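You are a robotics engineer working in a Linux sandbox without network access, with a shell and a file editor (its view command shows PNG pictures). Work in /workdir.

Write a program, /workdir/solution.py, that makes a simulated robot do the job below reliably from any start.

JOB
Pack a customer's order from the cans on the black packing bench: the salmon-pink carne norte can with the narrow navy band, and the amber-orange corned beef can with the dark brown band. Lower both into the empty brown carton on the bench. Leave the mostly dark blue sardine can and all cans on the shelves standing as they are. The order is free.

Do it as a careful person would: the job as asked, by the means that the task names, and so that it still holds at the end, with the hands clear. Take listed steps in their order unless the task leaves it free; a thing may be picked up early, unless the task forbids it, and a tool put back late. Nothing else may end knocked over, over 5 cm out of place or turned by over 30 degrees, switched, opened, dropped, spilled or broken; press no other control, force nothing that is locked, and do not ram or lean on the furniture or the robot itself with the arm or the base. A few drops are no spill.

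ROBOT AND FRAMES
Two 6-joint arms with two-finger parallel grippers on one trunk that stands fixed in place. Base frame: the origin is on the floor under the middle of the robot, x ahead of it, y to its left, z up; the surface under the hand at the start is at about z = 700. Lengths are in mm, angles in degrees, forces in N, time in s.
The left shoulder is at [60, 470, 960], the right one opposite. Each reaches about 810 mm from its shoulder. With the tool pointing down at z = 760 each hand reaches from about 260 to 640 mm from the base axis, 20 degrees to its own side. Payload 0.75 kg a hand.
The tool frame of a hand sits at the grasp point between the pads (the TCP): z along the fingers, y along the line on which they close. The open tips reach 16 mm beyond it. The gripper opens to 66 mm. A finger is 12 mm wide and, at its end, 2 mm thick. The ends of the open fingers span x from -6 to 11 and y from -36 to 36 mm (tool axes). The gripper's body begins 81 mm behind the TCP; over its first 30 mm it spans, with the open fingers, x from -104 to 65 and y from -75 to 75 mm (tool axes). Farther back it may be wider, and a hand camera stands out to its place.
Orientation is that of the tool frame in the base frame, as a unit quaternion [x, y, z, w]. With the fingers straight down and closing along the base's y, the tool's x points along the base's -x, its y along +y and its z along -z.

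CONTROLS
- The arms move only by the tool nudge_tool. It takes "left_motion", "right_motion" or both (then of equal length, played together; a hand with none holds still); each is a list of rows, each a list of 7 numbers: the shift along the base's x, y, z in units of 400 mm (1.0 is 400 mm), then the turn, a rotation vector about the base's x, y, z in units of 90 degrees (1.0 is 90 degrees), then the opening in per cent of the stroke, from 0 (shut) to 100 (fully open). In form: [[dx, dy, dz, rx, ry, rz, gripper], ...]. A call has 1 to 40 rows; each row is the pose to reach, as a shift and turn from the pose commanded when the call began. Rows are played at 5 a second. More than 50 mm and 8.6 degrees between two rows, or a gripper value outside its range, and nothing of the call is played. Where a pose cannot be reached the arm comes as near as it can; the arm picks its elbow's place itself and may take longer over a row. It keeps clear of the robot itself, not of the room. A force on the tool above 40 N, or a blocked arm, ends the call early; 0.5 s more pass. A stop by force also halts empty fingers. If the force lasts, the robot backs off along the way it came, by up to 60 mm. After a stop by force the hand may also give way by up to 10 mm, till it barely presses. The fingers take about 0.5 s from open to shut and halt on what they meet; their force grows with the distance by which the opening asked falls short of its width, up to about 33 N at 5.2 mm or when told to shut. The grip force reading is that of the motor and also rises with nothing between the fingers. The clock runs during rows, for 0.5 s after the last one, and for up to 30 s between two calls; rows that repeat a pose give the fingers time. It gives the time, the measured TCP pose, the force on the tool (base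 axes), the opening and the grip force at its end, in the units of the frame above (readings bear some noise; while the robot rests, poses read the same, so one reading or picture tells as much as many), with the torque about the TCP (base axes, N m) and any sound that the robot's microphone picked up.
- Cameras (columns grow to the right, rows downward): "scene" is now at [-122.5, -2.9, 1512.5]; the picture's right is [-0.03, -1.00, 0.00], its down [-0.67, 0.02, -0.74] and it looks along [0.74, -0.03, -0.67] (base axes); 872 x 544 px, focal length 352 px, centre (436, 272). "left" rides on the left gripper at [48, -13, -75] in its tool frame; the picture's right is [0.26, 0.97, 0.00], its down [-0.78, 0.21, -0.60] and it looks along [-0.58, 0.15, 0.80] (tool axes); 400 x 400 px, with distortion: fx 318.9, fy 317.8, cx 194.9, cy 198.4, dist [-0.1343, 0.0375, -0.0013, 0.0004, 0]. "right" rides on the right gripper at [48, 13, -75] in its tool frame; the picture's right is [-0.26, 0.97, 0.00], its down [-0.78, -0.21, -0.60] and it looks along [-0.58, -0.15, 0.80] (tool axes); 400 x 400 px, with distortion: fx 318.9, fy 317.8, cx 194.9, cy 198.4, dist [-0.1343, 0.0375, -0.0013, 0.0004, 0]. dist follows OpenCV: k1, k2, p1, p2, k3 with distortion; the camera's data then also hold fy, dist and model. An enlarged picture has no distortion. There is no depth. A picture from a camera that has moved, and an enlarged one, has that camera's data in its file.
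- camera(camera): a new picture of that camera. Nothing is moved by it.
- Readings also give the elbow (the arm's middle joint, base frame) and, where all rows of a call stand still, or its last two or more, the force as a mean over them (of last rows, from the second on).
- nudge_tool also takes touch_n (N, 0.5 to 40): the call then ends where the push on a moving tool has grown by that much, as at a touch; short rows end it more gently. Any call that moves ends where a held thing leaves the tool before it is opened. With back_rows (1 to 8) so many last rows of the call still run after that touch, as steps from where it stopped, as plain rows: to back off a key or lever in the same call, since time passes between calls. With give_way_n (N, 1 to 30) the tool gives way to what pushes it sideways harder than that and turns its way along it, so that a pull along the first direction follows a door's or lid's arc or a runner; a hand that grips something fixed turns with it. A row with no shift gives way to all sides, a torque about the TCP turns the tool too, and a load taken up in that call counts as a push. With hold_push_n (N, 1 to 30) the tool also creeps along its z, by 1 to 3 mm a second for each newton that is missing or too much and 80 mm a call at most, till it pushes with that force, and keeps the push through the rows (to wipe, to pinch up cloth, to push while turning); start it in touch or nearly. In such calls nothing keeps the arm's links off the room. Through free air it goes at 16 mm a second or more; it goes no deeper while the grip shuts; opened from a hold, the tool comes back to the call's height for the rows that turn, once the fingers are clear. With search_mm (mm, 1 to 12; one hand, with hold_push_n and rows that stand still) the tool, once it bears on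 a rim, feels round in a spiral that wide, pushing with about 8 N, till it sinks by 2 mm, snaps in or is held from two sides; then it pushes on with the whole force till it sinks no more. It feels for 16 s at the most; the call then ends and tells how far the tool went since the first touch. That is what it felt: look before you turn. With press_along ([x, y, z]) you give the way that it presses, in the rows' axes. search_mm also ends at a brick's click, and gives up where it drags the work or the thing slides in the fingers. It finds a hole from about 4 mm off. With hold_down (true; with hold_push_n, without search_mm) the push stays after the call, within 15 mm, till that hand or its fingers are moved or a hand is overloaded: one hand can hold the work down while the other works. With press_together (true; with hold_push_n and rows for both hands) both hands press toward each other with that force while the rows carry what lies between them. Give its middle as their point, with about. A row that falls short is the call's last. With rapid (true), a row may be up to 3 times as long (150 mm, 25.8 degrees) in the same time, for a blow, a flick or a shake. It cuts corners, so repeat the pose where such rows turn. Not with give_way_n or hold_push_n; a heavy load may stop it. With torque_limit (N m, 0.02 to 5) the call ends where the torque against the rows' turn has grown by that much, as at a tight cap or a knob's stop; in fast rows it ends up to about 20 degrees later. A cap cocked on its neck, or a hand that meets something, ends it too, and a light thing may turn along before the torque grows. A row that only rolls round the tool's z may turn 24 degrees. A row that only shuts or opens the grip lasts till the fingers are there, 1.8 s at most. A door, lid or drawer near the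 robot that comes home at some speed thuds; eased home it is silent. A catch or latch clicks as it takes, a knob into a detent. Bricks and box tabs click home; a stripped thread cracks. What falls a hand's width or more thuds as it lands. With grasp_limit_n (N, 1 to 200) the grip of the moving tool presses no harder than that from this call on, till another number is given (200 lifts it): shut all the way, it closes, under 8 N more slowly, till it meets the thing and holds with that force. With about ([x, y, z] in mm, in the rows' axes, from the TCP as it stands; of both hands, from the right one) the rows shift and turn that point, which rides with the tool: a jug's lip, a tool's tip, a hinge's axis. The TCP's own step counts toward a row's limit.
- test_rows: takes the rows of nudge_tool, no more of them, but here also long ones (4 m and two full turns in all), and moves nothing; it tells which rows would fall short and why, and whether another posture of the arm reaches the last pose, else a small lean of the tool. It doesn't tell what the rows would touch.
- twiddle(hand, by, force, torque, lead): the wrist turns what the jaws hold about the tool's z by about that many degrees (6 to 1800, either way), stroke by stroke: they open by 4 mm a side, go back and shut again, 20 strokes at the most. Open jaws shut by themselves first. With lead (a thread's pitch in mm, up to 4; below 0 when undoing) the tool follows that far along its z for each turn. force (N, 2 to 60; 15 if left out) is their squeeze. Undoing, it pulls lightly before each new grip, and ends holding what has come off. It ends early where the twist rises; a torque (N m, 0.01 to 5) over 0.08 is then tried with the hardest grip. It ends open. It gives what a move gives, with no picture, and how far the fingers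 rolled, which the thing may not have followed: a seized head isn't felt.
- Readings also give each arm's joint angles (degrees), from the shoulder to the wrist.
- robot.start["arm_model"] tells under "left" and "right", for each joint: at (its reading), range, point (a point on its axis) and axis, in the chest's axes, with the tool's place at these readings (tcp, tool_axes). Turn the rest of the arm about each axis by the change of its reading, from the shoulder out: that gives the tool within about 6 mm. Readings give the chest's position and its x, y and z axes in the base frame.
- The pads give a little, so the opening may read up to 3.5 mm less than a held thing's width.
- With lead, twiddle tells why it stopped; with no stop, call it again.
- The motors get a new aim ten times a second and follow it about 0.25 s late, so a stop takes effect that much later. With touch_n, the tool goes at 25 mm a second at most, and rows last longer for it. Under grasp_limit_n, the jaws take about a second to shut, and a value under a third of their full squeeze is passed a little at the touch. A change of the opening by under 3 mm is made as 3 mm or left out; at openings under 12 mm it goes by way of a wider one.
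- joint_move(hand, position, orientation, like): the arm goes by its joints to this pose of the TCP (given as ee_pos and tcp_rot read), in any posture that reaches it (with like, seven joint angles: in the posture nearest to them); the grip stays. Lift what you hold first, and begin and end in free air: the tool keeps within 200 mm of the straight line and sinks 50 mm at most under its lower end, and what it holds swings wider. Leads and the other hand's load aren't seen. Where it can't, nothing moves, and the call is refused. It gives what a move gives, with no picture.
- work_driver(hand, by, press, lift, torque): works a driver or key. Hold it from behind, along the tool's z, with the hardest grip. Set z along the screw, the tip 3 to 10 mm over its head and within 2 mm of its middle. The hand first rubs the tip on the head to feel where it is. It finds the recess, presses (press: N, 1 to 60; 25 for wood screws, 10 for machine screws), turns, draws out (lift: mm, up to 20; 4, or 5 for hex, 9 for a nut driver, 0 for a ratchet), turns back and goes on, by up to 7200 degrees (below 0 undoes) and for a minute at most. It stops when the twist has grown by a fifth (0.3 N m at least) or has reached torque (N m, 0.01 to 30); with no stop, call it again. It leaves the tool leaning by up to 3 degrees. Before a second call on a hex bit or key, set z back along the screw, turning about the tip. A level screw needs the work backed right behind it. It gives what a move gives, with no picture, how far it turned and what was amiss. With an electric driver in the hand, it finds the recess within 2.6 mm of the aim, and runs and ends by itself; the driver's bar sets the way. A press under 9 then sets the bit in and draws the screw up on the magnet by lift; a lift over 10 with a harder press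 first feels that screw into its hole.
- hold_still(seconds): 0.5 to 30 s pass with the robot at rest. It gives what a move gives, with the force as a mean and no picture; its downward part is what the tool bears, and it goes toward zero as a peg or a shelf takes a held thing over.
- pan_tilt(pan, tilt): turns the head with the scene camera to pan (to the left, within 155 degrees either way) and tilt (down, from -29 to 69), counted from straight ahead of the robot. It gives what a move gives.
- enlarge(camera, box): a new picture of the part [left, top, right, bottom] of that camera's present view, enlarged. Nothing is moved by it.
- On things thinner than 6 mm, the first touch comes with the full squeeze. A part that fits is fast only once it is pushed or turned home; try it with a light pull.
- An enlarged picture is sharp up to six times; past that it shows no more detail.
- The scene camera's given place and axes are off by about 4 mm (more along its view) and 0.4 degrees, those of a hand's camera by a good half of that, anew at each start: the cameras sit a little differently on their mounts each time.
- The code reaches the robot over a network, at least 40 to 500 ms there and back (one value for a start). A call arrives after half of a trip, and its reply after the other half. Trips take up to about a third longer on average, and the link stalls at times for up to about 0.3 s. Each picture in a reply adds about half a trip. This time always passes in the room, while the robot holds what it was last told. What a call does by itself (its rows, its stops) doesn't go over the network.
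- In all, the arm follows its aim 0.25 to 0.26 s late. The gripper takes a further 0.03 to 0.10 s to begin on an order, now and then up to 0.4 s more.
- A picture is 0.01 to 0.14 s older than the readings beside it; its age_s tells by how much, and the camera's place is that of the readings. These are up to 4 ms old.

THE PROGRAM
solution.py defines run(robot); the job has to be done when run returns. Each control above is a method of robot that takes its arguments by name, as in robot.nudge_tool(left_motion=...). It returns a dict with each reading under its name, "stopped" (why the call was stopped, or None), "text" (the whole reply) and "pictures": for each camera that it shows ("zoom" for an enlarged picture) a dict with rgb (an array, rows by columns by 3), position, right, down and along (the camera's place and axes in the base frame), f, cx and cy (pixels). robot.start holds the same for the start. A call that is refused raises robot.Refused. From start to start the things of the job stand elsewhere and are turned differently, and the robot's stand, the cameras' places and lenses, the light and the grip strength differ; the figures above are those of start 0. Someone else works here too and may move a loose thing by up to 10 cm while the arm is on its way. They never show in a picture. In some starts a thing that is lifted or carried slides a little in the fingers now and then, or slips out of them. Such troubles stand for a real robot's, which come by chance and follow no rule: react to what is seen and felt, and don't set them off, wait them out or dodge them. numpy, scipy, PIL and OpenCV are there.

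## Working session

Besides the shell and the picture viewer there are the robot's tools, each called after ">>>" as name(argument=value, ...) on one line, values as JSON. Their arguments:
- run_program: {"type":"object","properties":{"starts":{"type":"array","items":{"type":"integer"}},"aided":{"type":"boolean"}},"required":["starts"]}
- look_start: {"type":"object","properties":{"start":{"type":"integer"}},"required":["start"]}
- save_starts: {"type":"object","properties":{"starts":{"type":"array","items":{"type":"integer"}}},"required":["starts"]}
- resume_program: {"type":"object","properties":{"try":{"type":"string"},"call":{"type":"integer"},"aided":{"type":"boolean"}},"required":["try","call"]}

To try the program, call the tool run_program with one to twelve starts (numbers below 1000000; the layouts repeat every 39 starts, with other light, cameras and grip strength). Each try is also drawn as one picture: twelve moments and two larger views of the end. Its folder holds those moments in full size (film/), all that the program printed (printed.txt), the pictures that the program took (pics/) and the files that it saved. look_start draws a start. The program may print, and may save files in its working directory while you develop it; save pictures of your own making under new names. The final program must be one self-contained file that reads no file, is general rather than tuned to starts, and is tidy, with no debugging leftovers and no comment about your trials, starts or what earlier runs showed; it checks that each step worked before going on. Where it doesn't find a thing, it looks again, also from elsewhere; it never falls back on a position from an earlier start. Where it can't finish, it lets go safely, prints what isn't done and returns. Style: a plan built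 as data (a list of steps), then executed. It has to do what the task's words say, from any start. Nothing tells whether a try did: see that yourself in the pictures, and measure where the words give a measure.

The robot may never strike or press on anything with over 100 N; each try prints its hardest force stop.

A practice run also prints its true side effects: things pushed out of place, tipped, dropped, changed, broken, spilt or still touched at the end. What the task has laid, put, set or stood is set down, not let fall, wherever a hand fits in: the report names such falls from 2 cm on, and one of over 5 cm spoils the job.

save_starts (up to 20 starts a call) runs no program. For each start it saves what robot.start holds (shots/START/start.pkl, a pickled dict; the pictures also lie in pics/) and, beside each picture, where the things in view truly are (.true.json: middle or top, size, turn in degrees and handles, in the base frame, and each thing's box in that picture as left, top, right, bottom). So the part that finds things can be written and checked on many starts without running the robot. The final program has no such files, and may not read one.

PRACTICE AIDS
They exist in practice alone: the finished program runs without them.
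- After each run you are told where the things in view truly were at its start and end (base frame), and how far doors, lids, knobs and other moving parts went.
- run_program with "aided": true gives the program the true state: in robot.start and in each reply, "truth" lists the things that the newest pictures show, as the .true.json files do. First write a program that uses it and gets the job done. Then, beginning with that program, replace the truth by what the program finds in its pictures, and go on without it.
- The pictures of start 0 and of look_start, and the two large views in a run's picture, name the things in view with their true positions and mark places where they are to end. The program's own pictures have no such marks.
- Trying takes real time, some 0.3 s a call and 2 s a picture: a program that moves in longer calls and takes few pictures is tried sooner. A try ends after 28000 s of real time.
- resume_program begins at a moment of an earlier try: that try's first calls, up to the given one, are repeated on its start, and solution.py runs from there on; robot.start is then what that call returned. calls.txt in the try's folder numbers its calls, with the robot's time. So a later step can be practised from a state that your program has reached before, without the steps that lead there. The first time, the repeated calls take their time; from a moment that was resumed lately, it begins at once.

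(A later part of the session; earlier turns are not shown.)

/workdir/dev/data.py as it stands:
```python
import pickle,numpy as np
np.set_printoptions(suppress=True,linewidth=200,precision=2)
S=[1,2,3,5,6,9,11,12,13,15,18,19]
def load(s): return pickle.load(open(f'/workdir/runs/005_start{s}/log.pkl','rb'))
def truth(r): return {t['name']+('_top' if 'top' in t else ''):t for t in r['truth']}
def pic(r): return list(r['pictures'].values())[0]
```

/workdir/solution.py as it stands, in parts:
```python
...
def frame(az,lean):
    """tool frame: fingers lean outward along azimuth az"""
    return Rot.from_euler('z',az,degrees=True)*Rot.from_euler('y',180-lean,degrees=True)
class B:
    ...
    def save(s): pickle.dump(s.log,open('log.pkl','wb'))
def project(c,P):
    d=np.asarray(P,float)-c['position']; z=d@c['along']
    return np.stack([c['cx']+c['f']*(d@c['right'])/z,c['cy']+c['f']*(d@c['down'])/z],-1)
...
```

View /workdir/pics/a.png

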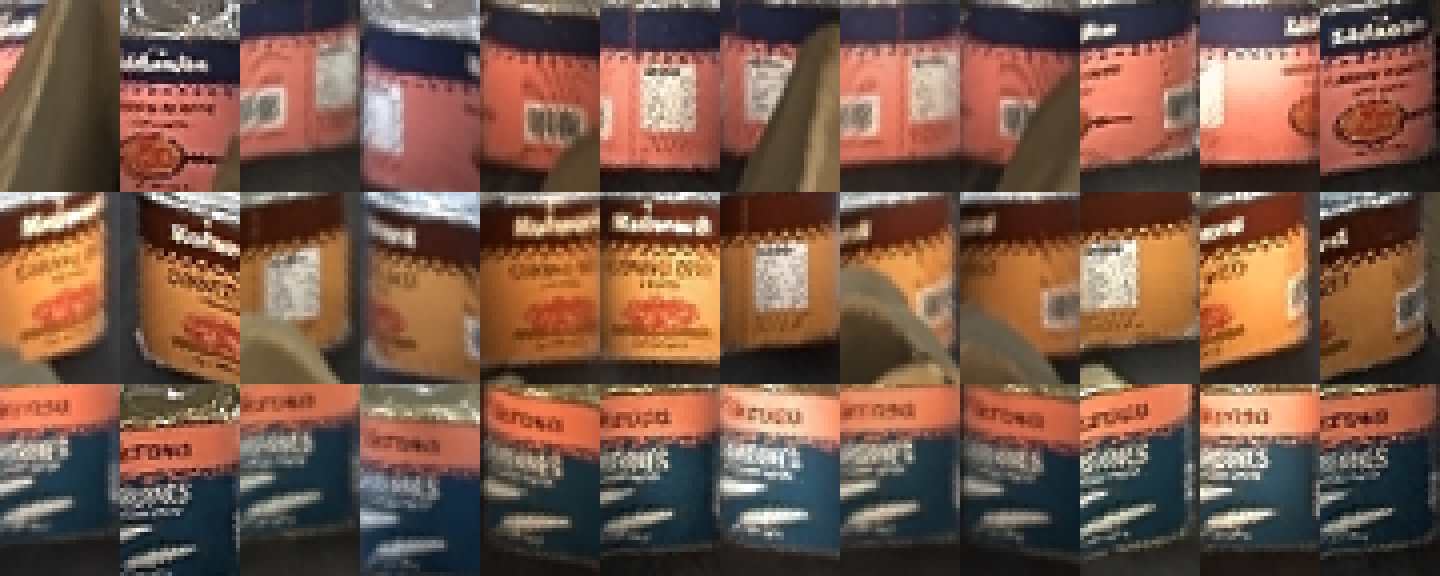

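```bash
cd /workdir; mkdir -p parts; cat > parts/1_head.py <<'E'
"""Pack the carne norte can and the corned beef can into the empty carton.

The head camera finds the carton, the cans and what stands near them. A small
planner picks a grip that also fits into the carton. The hand camera guides the
fingers round the can and watches it until it stands on the carton's floor.
Lengths are in mm and angles in degrees, in the base frame unless told otherwise.
"""
import math
from dataclasses import dataclass, replace

import cv2
import numpy as np
from scipy.optimize import least_squares
from scipy.spatial.transform import Rotation

UP = np.array([0.0, 0.0, 1.0])

# ------------------------------------------------------------------ the things

BENCH_Z = 700.0
WORK_AREA = ((200.0, 830.0), (-680.0, 760.0))

CAN_RADIUS = 26.5
CAN_HEIGHT = 88.0
SEAM_HEIGHT = 3.0
CARNE_NORTE = "carne norte can"
CORNED_BEEF = "corned beef can"
SARDINES = "sardine can"
ORDER = (CARNE_NORTE, CORNED_BEEF)
# Colour of each label's main part and of the band under the lid.
LABELS = {CARNE_NORTE: ("salmon", "navy"), CORNED_BEEF: ("amber", "brown"), SARDINES: ("teal", "salmon")}

# The carton about the middle of its floor: back left, back right, front right, front left.
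FLOOR_Z = BENCH_Z + 4.0
RIM_Z = BENCH_Z + 173.0
CARTON_RIM = np.array([[68.0, 173.0], [68.0, -138.0], [-87.0, -201.0], [-119.0, 169.0]])
CARTON_FLOOR = np.array([[68.0, 166.0], [64.0, -160.0], [-68.0, -182.0], [-99.0, 164.0]])
# How far the back, right, front and left flap stand out from the rim and hang down.
CARTON_FLAPS = ((36.0, 76.0), (52.0, 66.0), (26.0, 80.0), (36.0, 76.0))

# Colours as log(red / green) and log(blue / green) in white light, and their spread.
COLOURS = {
    "grey": (0.0, 0.0, 0.09),
    "card": (0.17, -0.37, 0.07),
    "salmon": (0.56, -0.16, 0.12),
    "navy": (-0.02, 0.50, 0.15),
    "amber": (0.44, -0.68, 0.12),
    "brown": (0.90, -0.50, 0.17),
    "teal": (-0.60, 0.24, 0.18),
}


def unit(vector):
    return vector / (np.linalg.norm(vector, axis=-1, keepdims=True) + 1e-9)


def grid(*axes):
    """All combinations of the given values, one to a row."""
    return np.stack(np.meshgrid(*axes, indexing="ij"), -1).reshape(-1, len(axes)).astype(float)


def level(heading):
    """Level unit vectors that point along the given headings."""
    angle = np.radians(heading)
    return np.stack([np.cos(angle), np.sin(angle), np.zeros_like(angle)], -1)


def heading_of(vector):
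    return np.degrees(np.arctan2(vector[..., 1], vector[..., 0]))


def angle_between(a, b):
    return math.degrees(math.acos(np.clip(unit(a) @ unit(b), -1.0, 1.0)))


@dataclass
class Can:
    centre: np.ndarray
    axis: np.ndarray  # from the base to the lid
    score: float = 0.0

    @property
    def lid(self):
        return self.centre + self.axis * CAN_HEIGHT / 2

    @property
    def standing(self):
        return abs(self.axis[2]) > 0.7

    def surface(self):
        """Points all over the can."""
        across = unit(np.cross(self.axis, [0.6, 0.64, 0.48]))
        turn, radius, along = grid(np.radians(np.arange(0, 360, 22.5)), [CAN_RADIUS], np.linspace(-0.5, 0.5, 7)).T
        ring = np.outer(np.cos(turn), across) + np.outer(np.sin(turn), np.cross(self.axis, across))
        return self.centre + radius[:, None] * ring + np.outer(along * CAN_HEIGHT, self.axis)


@dataclass
class Carton:
    middle: np.ndarray
    yaw: float
    score: float = 0.0

    def place(self, points):
        """From the carton's own frame to the base frame; heights stay as they are."""
        turned = Rotation.from_euler("z", self.yaw, degrees=True).apply(points.reshape(-1, 3))
        return (turned + [*self.middle, 0.0]).reshape(points.shape)

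    def holds(self, point):
        rim = self.place(np.c_[CARTON_RIM, np.zeros(4)])[:, :2].astype(np.float32)
        return cv2.pointPolygonTest(rim, (float(point[0]), float(point[1])), True) > 10.0


def carton_panels():
    """The four walls and the four flaps as quadrilaterals in the carton's frame."""
    rim = np.c_[CARTON_RIM, np.full(4, RIM_Z)]
    floor = np.c_[CARTON_FLOOR, np.full(4, BENCH_Z)]
    walls, flaps = [], []
    for i, (out, down) in enumerate(CARTON_FLAPS):
        j = (i + 1) % 4
        hang = out * np.cross(UP, unit(rim[j] - rim[i])) - down * UP
        walls.append([rim[i], rim[j], floor[j], floor[i]])
        flaps.append([rim[i], rim[j], rim[j] + hang, rim[i] + hang])
    return np.array(walls), np.array(flaps)


CARTON_WALLS, CARTON_FLAP_PANELS = carton_panels()


E
cat > parts/2_vision.py <<'E'
# ---------------------------------------------------------------------- seeing

class View:
    """A picture with its camera."""

    def __init__(self, picture, tint=(0.0, 0.0)):
        self.rgb = np.asarray(picture["rgb"], np.float32)
        self.position = np.asarray(picture["position"], float)
        self.axes = np.array([picture["right"], picture["down"], picture["along"]], float)
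        self.focal = np.array([picture["f"], picture.get("fy", picture["f"])], float)
        self.centre = np.array([picture["cx"], picture["cy"]], float)
        self.distortion = np.asarray(picture.get("dist", np.zeros(5)), float)
        self.size = np.array(self.rgb.shape[1::-1])
        log = np.log(cv2.GaussianBlur(self.rgb, (0, 0), 0.8) + 4.0)
        self.brightness = log.max(-1)
        self.raw_chroma = log[..., [0, 2]] - log[..., [1]]
        self.balance(tint)

    def balance(self, tint):
        """Take the light's tint off, and rate each pixel against each colour."""
        self.tint = np.asarray(tint, np.float32)
        chroma = self.raw_chroma - self.tint
        fits = {name: np.exp(-0.5 * ((chroma - np.float32([r, b])) ** 2).sum(-1) / spread ** 2)
                for name, (r, b, spread) in COLOURS.items()}
        total = sum(fits.values()) + 0.02
        self.colour = {name: fit / total for name, fit in fits.items()}
        light = np.clip((self.brightness - 4.2) / 0.5, 0.0, 1.0)
        self.colour["white"] = self.colour["grey"] * light
        self.colour["black"] = self.colour["grey"] * (1.0 - light)
        self.metal = self.brightness - 1.5 * np.linalg.norm(chroma, axis=-1)

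    def project(self, points):
        local = (np.asarray(points) - self.position) @ self.axes.T
        flat = np.clip(local[..., :2] / np.maximum(local[..., 2:], 1.0), -3.0, 3.0)
        if self.distortion.any():
            k1, k2, p1, p2, k3 = self.distortion
            x, y = flat[..., 0], flat[..., 1]
            r2 = x * x + y * y
            gain = 1.0 + r2 * (k1 + r2 * (k2 + r2 * k3))
            flat = np.stack([x * gain + 2 * p1 * x * y + p2 * (r2 + 2 * x * x),
                             y * gain + 2 * p2 * x * y + p1 * (r2 + 2 * y * y)], -1)
        return flat * self.focal + self.centre - 0.5

    def shows(self, pixels, margin=1):
        return ((pixels >= margin) & (pixels <= self.size - 1 - margin)).all(-1)

    def sample(self, image, pixels):
        """The image's values at the pixels, and zero off the picture."""
        flat = pixels.reshape(-1, 2).astype(np.float32)
        padded = np.pad(flat, ((0, -len(flat) % 1024), (0, 0))).reshape(-1, 1024, 2)
        values = cv2.remap(np.asarray(image, np.float32), padded, None, cv2.INTER_LINEAR)
        return values.ravel()[:len(flat)].reshape(pixels.shape[:-1])

    def cover(self, polygons):
        """A mask of the pixels that the convex hulls of the given point sets cover."""
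        mask = np.zeros(self.brightness.shape, np.uint8)
        for points in polygons:
            cv2.fillConvexPoly(mask, cv2.convexHull(np.round(self.project(points)).astype(np.int32)), 1)
        return mask.astype(bool)


def climb(rate, start, steps, rounds=4):
    """Improve a set of parameters on ever finer grids; rate takes one set to a row."""
    best, steps = np.asarray(start, float), np.asarray(steps, float)
    offsets = grid(*[(-2, -1, 0, 1, 2) if step else (0,) for step in steps])
    for _ in range(rounds):
        trials = best + offsets * steps
        rates = rate(trials)
        best, steps = trials[rates.argmax()], steps / 2
    return best, float(rates.max())


def bench_tint(view):
    """The light's tint, taken from the black bench."""
    pixels = view.project(grid(np.arange(300, 700, 10), np.arange(-400, 600, 10), [BENCH_Z]))
    pixels = np.round(pixels[view.shows(pixels)]).astype(int)
    brightness = view.brightness[pixels[:, 1], pixels[:, 0]]
    dark = pixels[brightness <= np.median(brightness)]
    return np.median(view.raw_chroma[dark[:, 1], dark[:, 0]], axis=0)


def card_tint(view, carton):
    """The light's tint, taken from the carton's bright front flap."""
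    flap = view.cover([carton.place(CARTON_FLAP_PANELS[2])]) & (view.colour["card"] > 0.3)
    if flap.sum() < 100:
        return view.tint
    return np.median(view.raw_chroma[flap], axis=0) - COLOURS["card"][:2]


def find_carton(view, near=None):
    """Fit the outline of the rim and the flaps to the card-coloured pixels."""
    card = view.colour["card"] * np.clip((view.brightness - 3.6) / 0.5, 0.0, 1.0)
    share = np.linspace(0.04, 0.96, 24)[:, None]
    back, right, front, left = CARTON_FLAP_PANELS
    # Edges with card on one side and the bench or the carton's dark inside on the other.
    edges = [(back[0], back[1]), (right[3], right[2]), (front[0], front[3]), (front[3], front[2]),
             (front[2], front[1]), (left[3], left[2])]
    outline = np.concatenate([a + share * (b - a) for a, b in edges])
    onward = np.concatenate([np.repeat([unit(b - a)], len(share), 0) for a, b in edges])
    rim = front[0] + share * (front[1] - front[0])
    faces = np.concatenate([front[0] + share * (front[1] - front[0]) + (front[3] - front[0]) / 2,
                            back[0] + share * (back[1] - back[0]) - 25.0 * UP])

    def pixels_of(poses, points):
        along = level(poses[:, 2])[:, None]
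        placed = points[:, :1] * along + points[:, 1:2] * np.cross(UP, along) + points[:, 2:] * UP
        return view.project(placed + np.c_[poses[:, :2], np.zeros(len(poses))][:, None])

    def rate(poses, image, shade, reach):
        at = pixels_of(poses, outline)
        tangent = unit(pixels_of(poses, outline + onward) - at)
        inward = reach * np.stack([-tangent[..., 1], tangent[..., 0]], -1)
        contrast = (view.sample(image, at + inward) - view.sample(image, at - inward)).mean(-1)
        at, down = pixels_of(poses, rim), np.array([0.0, reach])
        lip = np.clip(view.sample(shade, at + down) - view.sample(shade, at - down), -0.8, 0.8).mean(-1)
        return contrast + 0.3 * lip + 0.5 * view.sample(image, pixels_of(poses, faces)).mean(-1)

    def rater(blur):
        width = blur * view.focal[0] / 900.0
        image, shade = (cv2.GaussianBlur(np.float32(layer), (0, 0), width) for layer in (card, view.brightness))
        return lambda poses: rate(poses, image, shade, 1.3 * width)

    if near is None:
        poses = grid(np.arange(280, 680, 16), np.arange(-320, 321, 16), np.arange(-36, 37, 6))
    else:
        poses = [*near.middle, near.yaw] + grid(np.arange(-120, 121, 12), np.arange(-120, 121, 12), np.arange(-24, 25, 6))
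    coarse = rater(10.0)
    pose, _ = climb(coarse, poses[coarse(poses).argmax()], (6, 6, 2), rounds=2)
    pose, score = climb(rater(3.0), pose, (3, 3, 1))
    return Carton(pose[:2], pose[2], score)


def carton_cover(view, carton):
    return view.cover(carton.place(np.concatenate([CARTON_WALLS, CARTON_FLAP_PANELS])))


def behind_carton(view, carton, points):
    """Which points a wall or a flap of the carton hides from the camera."""
    rays = points - view.position
    hidden = np.zeros(points.shape[:-1], bool)
    for a, b, c, d in carton.place(np.concatenate([CARTON_WALLS, CARTON_FLAP_PANELS])):
        for corners in ((a, b, c), (a, c, d)):
            weights = rays @ np.linalg.inv(np.array(corners) - view.position)
            hidden |= (weights > 0).all(-1) & (weights.sum(-1) > 1.0)
    return hidden


def can_patches(eye, centres, axes):
    """Points on what the eye sees of cans in the given poses: body, band, end, and just beside them."""
    to_eye = eye - centres
    along = (to_eye * axes).sum(-1, keepdims=True)
    facing = unit(to_eye - along * axes)
    beside = np.cross(axes, facing)
    frames = np.stack([facing, beside, axes], 1)

    def side(heights):
        turn, height = grid(np.radians([-60, -40, -20, 0, 20, 40, 60]), heights).T
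        return np.c_[CAN_RADIUS * np.cos(turn), CAN_RADIUS * np.sin(turn), height]

    turn, radius = grid(np.radians(np.arange(0, 360, 36)), [12.0, 22.0]).T
    disc = np.c_[radius * np.cos(turn), radius * np.sin(turn), np.zeros_like(turn)]
    margin = grid([0.0], [-CAN_RADIUS - 7, CAN_RADIUS + 7], np.linspace(-36, 36, 7))
    body, band, end, rest = (centres[:, None] + points @ frames
                             for points in (side([-37, -27, -17, -7, 3, 11]), side([24, 31, 38]), disc, margin))
    return body, band, end + (np.sign(along) * axes * CAN_HEIGHT / 2)[:, None], rest


def can_rater(view, name, carton):
    """A function that tells how well cans in given poses explain the picture, about 1 at best."""
    main, band = (view.colour[colour] for colour in LABELS[name])
    white, black, card = (view.colour[colour] for colour in ("white", "black", "card"))
    evidence = [1.4 * main + 0.55 * white - 0.4 - 0.3 * black,
                1.4 * band + 0.6 * white - 0.4 - 0.3 * main,
                white + 0.3 * black - 0.4 - 0.5 * (main + band + card),
                -(main + band)]
    weights = (0.5, 0.35, 0.3, 0.3)

    def rate(centres, axes):
        total = 0.0
        for points, image, weight in zip(can_patches(view.position, centres, axes), evidence, weights):
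            values = view.sample(image, view.project(points))
            if carton is not None:
                values = values * ~behind_carton(view, carton, points)
            total = total + weight * values.mean(-1)
        return total

    return rate


def resting(poses, standing):
    """Centres and axes of cans that stand, or lie, at poses given as x, y and heading."""
    height = BENCH_Z + (CAN_HEIGHT / 2 if standing else CAN_RADIUS)
    centres = np.c_[poses[:, :2], np.full(len(poses), height)]
    return centres, np.tile(UP, (len(poses), 1)) if standing else level(poses[:, 2])


def find_can(view, name, carton, area=WORK_AREA):
    """The standing or lying can that best explains the label's colours in the area, or None."""
    rate = can_rater(view, name, carton)
    label = cv2.blur(sum(view.colour[colour] for colour in LABELS[name]), (9, 9))
    best = None
    for standing, pitch, headings in ((True, 6, [0]), (False, 12, np.arange(0, 360, 20))):
        spots = grid(np.arange(*area[0], pitch), np.arange(*area[1], pitch), [BENCH_Z + CAN_RADIUS])
        heights = (-15, 10, 35) if standing else (10,)
        seen = np.max([view.sample(label, view.project(spots + height * UP)) for height in heights], axis=0)
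        spots = spots[seen > 0.1]
        if not len(spots):
            continue
        poses = np.concatenate([np.c_[spots[:, :2], np.full(len(spots), heading)] for heading in headings])
        start = poses[rate(*resting(poses, standing)).argmax()]
        pose, score = climb(lambda trials: rate(*resting(trials, standing)), start, (4, 4, 0 if standing else 6))
        score -= 0.0 if standing else 0.05
        if best is None or score > best.score:
            best = Can(*(part[0] for part in resting(pose[None], standing)), score)
    return best


def fit_lid(view, can, reach=14.0, tilt=6.0):
    """Measure a can from the outline of its bright lid, near where it is expected.

    The score of the result is the share of the outline that was found.
    """
    sight = unit(can.lid - view.position)
    sideways = unit(np.cross(sight, can.axis + [1e-3, 0.0, 0.0]))
    shifts = np.array([sideways, np.cross(sight, sideways), sight])
    toward = np.cross(sideways, can.axis)
    turn = np.radians(np.arange(0, 360, 6.0))
    spokes = np.outer(np.cos(turn), toward) + np.outer(np.sin(turn), sideways)
    # On the camera's side the bright outline is the lower edge of the seam.
    near_side = spokes @ (view.position - can.lid) > CAN_RADIUS
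    drop = np.outer(np.where(near_side, SEAM_HEIGHT, 0.5), can.axis)
    scale = view.focal[0] / np.linalg.norm(can.lid - view.position)

    def outline(lid, lean=(0.0, 0.0)):
        tilted = Rotation.from_rotvec(lean[0] * sideways + lean[1] * toward, degrees=True)
        return view.project(lid[..., None, :] + tilted.apply(CAN_RADIUS * spokes - drop)), tilted

    def normals(pixels):
        tangent = unit(np.roll(pixels, -1, -2) - np.roll(pixels, 1, -2))
        normal = np.stack([tangent[..., 1], -tangent[..., 0]], -1)
        return normal * np.sign((normal * (pixels - pixels.mean(-2, keepdims=True))).sum(-1, keepdims=True))

    soft = cv2.GaussianBlur(view.metal, (0, 0), 1.1 * scale)

    def rate(offsets):
        pixels, _ = outline(can.lid + offsets @ shifts)
        outward = 2.0 * scale * normals(pixels)
        step = np.clip(view.sample(soft, pixels - outward) - view.sample(soft, pixels + outward), -0.7, 0.7)
        return (step * view.shows(pixels + outward)).mean(-1)

    span = np.arange(-reach, reach + 0.1, 2.0)
    offsets = grid(span, span, np.linspace(-reach, reach, 5))
    offset, _ = climb(rate, offsets[rate(offsets).argmax()], (1, 1, 3), rounds=2)

    fit = np.r_[offset, 0.0, 0.0]
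    for window in (2.5, 1.5, 1.0):
        pixels, _ = outline(can.lid + fit[:3] @ shifts, fit[3:])
        outward = normals(pixels)
        runs = np.linspace(-window, window, 25) * scale
        rays = pixels[:, None] + runs[:, None] * outward[:, None]
        half = max(0.5 * scale, 1.0) * outward[:, None]
        step = view.sample(view.metal, rays - half) - view.sample(view.metal, rays + half)
        edges = rays[np.arange(len(rays)), step.argmax(-1)]
        good = (step.max(-1) > 0.15) & view.shows(rays, 2).all(-1)

        def misses(values):
            moved, _ = outline(can.lid + values[:3] @ shifts, values[3:])
            return ((moved - edges) * outward).sum(-1) / scale

        def cost(values):
            return np.r_[misses(values)[good] / 0.3, values[:3] / (3 * reach), values[3:] / tilt]

        fit = least_squares(cost, fit, loss="cauchy", f_scale=1.5).x
    axis = outline(can.lid, fit[3:])[1].apply(can.axis)
    found = float((good & (np.abs(misses(fit)) < 0.5)).mean())
    return Can(can.lid + fit[:3] @ shifts - axis * CAN_HEIGHT / 2, axis, found)


E
cat > build.sh <<'E'
cd /workdir; cat parts/[0-9]*.py > solution.py
E
cat > dev/t1.py <<'E'
import sys,time; sys.path[:0]=['dev','.']
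from data import *; from solution import *
from PIL import Image
out=[]
for s in S:
    L=load(s); a=[r for t,r in L if t=='area'][0]; T=truth(a); t0=time.time()
    v=View(pic(a)); v.balance(bench_tint(v)); t1=v.tint; c=find_carton(v); v.balance(card_tint(v,c)); c=find_carton(v,c)
    o=np.array(T['can carton_top']['top'])
    print(s,t1,v.tint,'carton',c.middle-o[:2],round(c.yaw,1),round(c.score,2),end=' | ')
    im=pic(a)['rgb'].copy()
    for q in c.place(CARTON_FLAP_PANELS): cv2.polylines(im,[np.round(v.project(q)).astype(np.int32)],True,(0,255,0),1)
    for n in LABELS:
        k=find_can(v,n,c); tr=np.array(T[n]['centre']) if n in T else o+[114,456,40]
        print((k.centre-tr).round(),k.standing,round(k.score,2),end=' ')
        for q in v.project(k.surface()): cv2.circle(im,tuple(np.round(q).astype(int)),0,(0,255,255))
    print(round(time.time()-t0,1)); out.append(im[130:460,100:800])
Image.fromarray(np.vstack([np.hstack(out[i:i+2]) for i in (0,2,4)])).save('pics/a.png')
E
cp solution.py dev/collect1.py; sh build.sh; python3 dev/t1.py
```

```text
1 [ 0.04 -0.  ] [0.04 0.  ] carton [9.12 2.38] -0.4 1.06 | [ 104. -922.  -18.] False 0.36 [11.  2.  0.] True 0.51 [6. 8. 0.] True 0.38 2.4
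2 [ 0.07 -0.02] [0.05 0.03] carton [-7.12 -5.25] -0.1 1.08 | [-12.  -5.   0.] True 0.63 [-10.  -6.   0.] True 0.6 [-14.  -6.   0.] True 0.37 2.8
3 [ 0.04 -0.08] [0. 0.] carton [10.62  3.38] -1.1 1.02 | [12.  8.  0.] True 0.67 [11.  0.  0.] True 0.5 [  72. -942.  -18.] False 0.29 2.2
5 [-0.03  0.1 ] [-0.03  0.12] carton [-4.25 -6.88] -0.2 0.93 | [-6. -7.  0.] True 0.71 [-2. -8.  0.] True 0.45 [   30. -1093.   -18.] False 0.32 2.6
6 [ 0.11 -0.09] [ 0.13 -0.11] carton [ 3.   -5.62] -0.2 1.05 | [2. 1. 0.] True 0.68 [ 5. -2.  0.] True 0.49 [-1. -4.  0.] True 0.36 3.5
9 [ 0.05 -0.03] [ 0.06 -0.05] carton [ 0.75 -2.62] 0.1 1.04 | [ 1. -0.  0.] True 0.78 [ 6. -7.  0.] True 0.43 [-0.  3.  0.] True 0.42 4.1
11 [ 0.07 -0.02] [0.04 0.01] carton [ 4.5  -0.38] 0.4 1.12 | [8. 0. 0.] True 0.42 [ 6. -6.  0.] True 0.56 [ 275. -852.    0.] True 0.26 2.8
12 [ 0.07 -0.05] [ 0.08 -0.07] carton [ 6.5  -0.12] -0.8 1.06 | [4. 3. 0.] True 0.71 [8. 2. 0.] True 0.26 [3. 2. 0.] True 0.41 2.9
13 [ 0.07 -0.03] [ 0.08 -0.02] carton [ 4.   -4.12] -0.1 1.06 | [ 8. -1.  0.] True 0.57 [ 6. -3.  0.] True 0.44 [ 249. -867.    0.] True 0.3 3.0
15 [ 0.02 -0.08] [ 0.02 -0.04] carton [10.62  1.88] -0.2 1.05 | [10.  6.  0.] True 0.71 [14. -2.  0.] True 0.54 [0. 8. 0.] True 0.38 2.1
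18 [ 0.14 -0.09] [ 0.09 -0.07] carton [5.75 1.5 ] -0.1 1.08 | [2. 2. 0.] True 0.68 [10.  2.  0.] True 0.49 [ 263. -876.    0.] True 0.28 3.5
19 [0.01 0.  ] [ 0.04 -0.02] carton [1.75 0.62] 0.0 1.01 | [0. 5. 0.] True 0.63 [6. 3. 0.] True 0.48 [0. 4. 0.] True 0.38 3.6
```

View /workdir/pics/a.png

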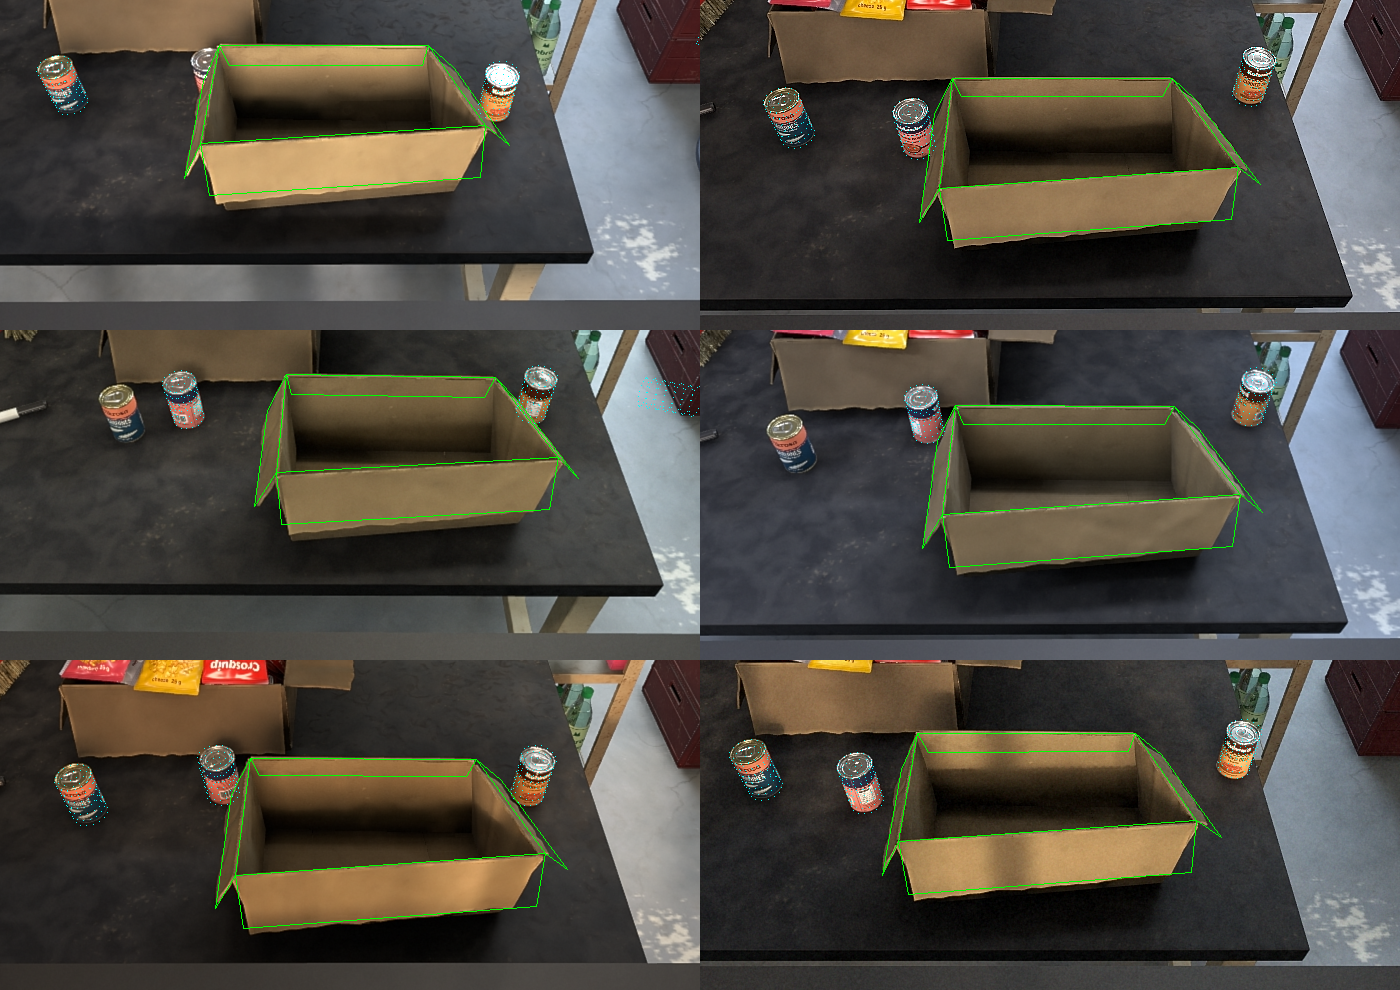

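```bash
cd /workdir; cat > dev/t2.py <<'E'
import sys,time; sys.path[:0]=['dev','.']
from data import *; from solution import *
from PIL import Image
out=[]; pts={}; corners=[]
for s in S:
    L=load(s); a=[r for t,r in L if t=='area'][0]
    v=View(pic(a)); v.balance(bench_tint(v)); c=find_carton(v); v.balance(card_tint(v,c)); tint=v.tint
    ref=np.median(v.brightness[v.cover([c.place(CARTON_FLAP_PANELS[2])])])
    for t,r in L:
        if t[:4] not in('zoom','hand'): continue
        n=t[5:]; T=truth(r); w=View(pic(r),tint); k0=Can(np.array(T[n]['centre']),UP); t0=time.time()
        k=fit_lid(w,k0,reach=20); dt=time.time()-t0
        d=k.lid-k0.lid; sight=unit(k0.lid-w.position)
        if t[:4]=='hand': print(s,n[:5],'d',d.round(1),'depth',round(d@sight,1),'/',round(np.linalg.norm(k0.lid-w.position)),'tilt',np.degrees(k.axis[:2]).round(1),round(k.score,2))
        if k.score>0.5:
            for nm,P in zip(['body','band','lid'],can_patches(w.position,k.centre[None],k.axis[None])):
                q=w.project(P[0]); q=np.round(q[w.shows(q)]).astype(int)
                pts.setdefault((t[:4],n[:5],nm),[]).append(np.c_[w.raw_chroma[q[:,1],q[:,0]]-tint,w.brightness[q[:,1],q[:,0]]-ref])
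        if t[:4]=='hand':
            im=pic(r)['rgb'].copy(); u=unit(np.cross(k.axis,[1,0,0])); A=np.radians(np.arange(0,360,10))
            for q in w.project(k.lid+26.5*(np.outer(np.cos(A),u)+np.outer(np.sin(A),np.cross(k.axis,u)))): cv2.circle(im,tuple(np.round(q).astype(int)),1,(0,255,0),-1)
            out.append(im[:200,100:320])
Image.fromarray(np.vstack([np.hstack(out[i:i+8]) for i in range(0,48,8)])).save('pics/a.png')
ims=[]
for cam in('zoom','hand'):
  row=[]
  for n in('carne','corne'):
    for ax in (1,2):
        im=np.full((400,400,3),255,np.uint8)
        for g in np.arange(-1,1.6,.5): cv2.line(im,(int(130+g*160),0),(int(130+g*160),400),(200,200,200) if g else (0,0,0)); cv2.line(im,(0,int(160-g*160+0)),(400,int(160-g*160)),(200,200,200) if g else (0,0,0))
        for nm,col in zip(['body','band','lid'],[(255,0,0),(0,0,255),(0,160,0)]):
            for p in np.concatenate(pts[cam,n,nm]): cv2.circle(im,(int(130+p[0]*160),int(160-p[ax]*160)),1,col,-1)
        row.append(im)
  ims.append(np.hstack(row))
Image.fromarray(np.vstack(ims)).save('pics/b.png')
E
python3 dev/t2.py
```

```text
1 carne d [-2.9  4.9 -7.2] depth 3.0 / 211 tilt [ 3.1 -1.1] 0.9
1 carne d [ 1.5  0.4 -7.7] depth 6.3 / 132 tilt [ 3.5 -0.9] 0.88
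1 corne d [ 4.1 -1.6 -0.3] depth 2.3 / 211 tilt [-0.3  2. ] 0.93
1 corne d [ 5.1  3.  -0.3] depth 5.1 / 208 tilt [-0.2  1.9] 0.85
2 carne d [-1.7  0.8 -0.3] depth -0.9 / 212 tilt [ 1.3 -0.9] 0.98
2 carne d [-0.4  0.5 -0.4] depth -0.2 / 134 tilt [ 0.6 -0.5] 0.88
2 corne d [ 2.8  0.3 -1.4] depth 2.8 / 214 tilt [-1.4  2.3] 0.87
2 corne d [ 2.4  3.3 -2.5] depth 3.7 / 132 tilt [-0.9  2.4] 0.85
3 carne d [-3.8  4.6 -7.7] depth 3.1 / 211 tilt [ 3.  -2.9] 1.0
3 carne d [ 0.3  3.7 -7.2] depth 4.7 / 135 tilt [ 3.4 -2.5] 0.98
3 corne d [-6.7 -5.6  0.3] depth -4.9 / 211 tilt [ 2.2 -7.6] 0.95
3 corne d [ -2.7 -13.4  -1.2] depth -2.3 / 135 tilt [ 2.5 -7.4] 0.88
5 carne d [-2.3  1.1 -3.9] depth 1.5 / 208 tilt [ 2.  -1.8] 0.92
5 carne d [-0.5 -2.  -5.2] depth 3.6 / 136 tilt [ 1.1 -2.2] 1.0
5 corne d [ 4.1 -1.6 -1.5] depth 3.6 / 210 tilt [ 0.3 -0.7] 0.97
5 corne d [ 7.3 -1.1 -2.4] depth 7.3 / 179 tilt [0.7 0. ] 0.85
6 carne d [11.  -9.8  7.9] depth 2.5 / 211 tilt [-1.6  2.1] 0.93
6 carne d [ 8.2 -8.8  4.6] depth 4.6 / 134 tilt [-2.   2.7] 0.92
6 corne d [-1.1 -5.5 -3.5] depth 1.2 / 211 tilt [1.2 0.2] 0.97
6 corne d [ 2.5 -8.1 -3. ] depth 2.4 / 135 tilt [-0.6  0.9] 0.92
9 carne d [-8.6  6.  -2.6] depth -3.9 / 213 tilt [ 2.1 -3.6] 0.87
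9 carne d [-6.   0.3 -2.2] depth -2.8 / 135 tilt [ 2.1 -3.1] 0.95
9 corne d [-4.  -3.   0.5] depth -3.2 / 209 tilt [ 1.4 -1.4] 0.95
9 corne d [-3.8  0.6  0.2] depth -2.8 / 136 tilt [-0.5 -0.4] 0.9
11 carne d [ 3.1 -7.8  8.8] depth -2.8 / 212 tilt [-1.1 -0.8] 0.93
11 carne d [ 0.4 -6.8  5.1] depth -5.5 / 113 tilt [-3.2  3. ] 0.4
11 corne d [-2.7 -2.5  1.9] depth -3.3 / 208 tilt [-0.6 -2.3] 0.92
11 corne d [-1.  -5.9  1.2] depth -1.5 / 138 tilt [-0.3 -0.9] 0.82
12 carne d [ 4.  -0.1  2.4] depth 0.5 / 212 tilt [-0.9  3.4] 0.98
12 carne d [3.3 1.4 1.4] depth 1.3 / 136 tilt [-0.2  3.5] 0.97
12 corne d [-4.5 -2.4 -3.1] depth -0.6 / 208 tilt [0.2 3.2] 0.97
12 corne d [-3.2  0.6 -3.3] depth 0.2 / 133 tilt [0.3 3.3] 0.87
13 carne d [ 2.7 -0.6  6.3] depth -3.2 / 213 tilt [1.4 3.9] 0.98
13 carne d [4.9 2.4 3.5] depth 0.4 / 134 tilt [1.3 3.7] 0.83
13 corne d [ 3.2 -0.9  0.8] depth 1.1 / 212 tilt [-1.2  2.4] 0.97
13 corne d [ 2.8  2.  -0.8] depth 2.9 / 136 tilt [-0.7  1.8] 0.83
15 carne d [-0.1 -2.9  3.1] depth -1.8 / 212 tilt [-0.7 -2.6] 0.93
15 carne d [-1.8 -6.5  1.5] depth -0.7 / 134 tilt [-0.9 -3. ] 0.9
15 corne d [1.7 0.2 1.9] depth -0.4 / 211 tilt [-0.9 -0.4] 0.93
15 corne d [ 1.7 -1.1 -0. ] depth 1.2 / 135 tilt [-1.2 -0.7] 0.87
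18 carne d [-2.2  1.7  0.8] depth -2.2 / 212 tilt [0.8 1.1] 0.98
18 carne d [-0.3  3.5  0.3] depth -0.8 / 135 tilt [1.2 0.9] 0.88
18 corne d [-2.7  0.5  4.2] depth -4.9 / 212 tilt [-1.3  0.9] 0.98
18 corne d [-2.7  0.1  1.5] depth -3.0 / 134 tilt [-1.4  1. ] 0.82
19 carne d [ 5.2 -2.8  5.8] depth -1.1 / 210 tilt [-0.6 -0.6] 0.97
19 carne d [ 4.1 -4.2  3.9] depth 0.7 / 134 tilt [-0.6 -1.1] 0.95
19 corne d [-4.9  0.7 -3.1] depth -0.6 / 211 tilt [1.2 1.1] 0.9
19 corne d [-1.8  2.7 -3. ] depth 0.8 / 135 tilt [2.  2.7] 0.9
```

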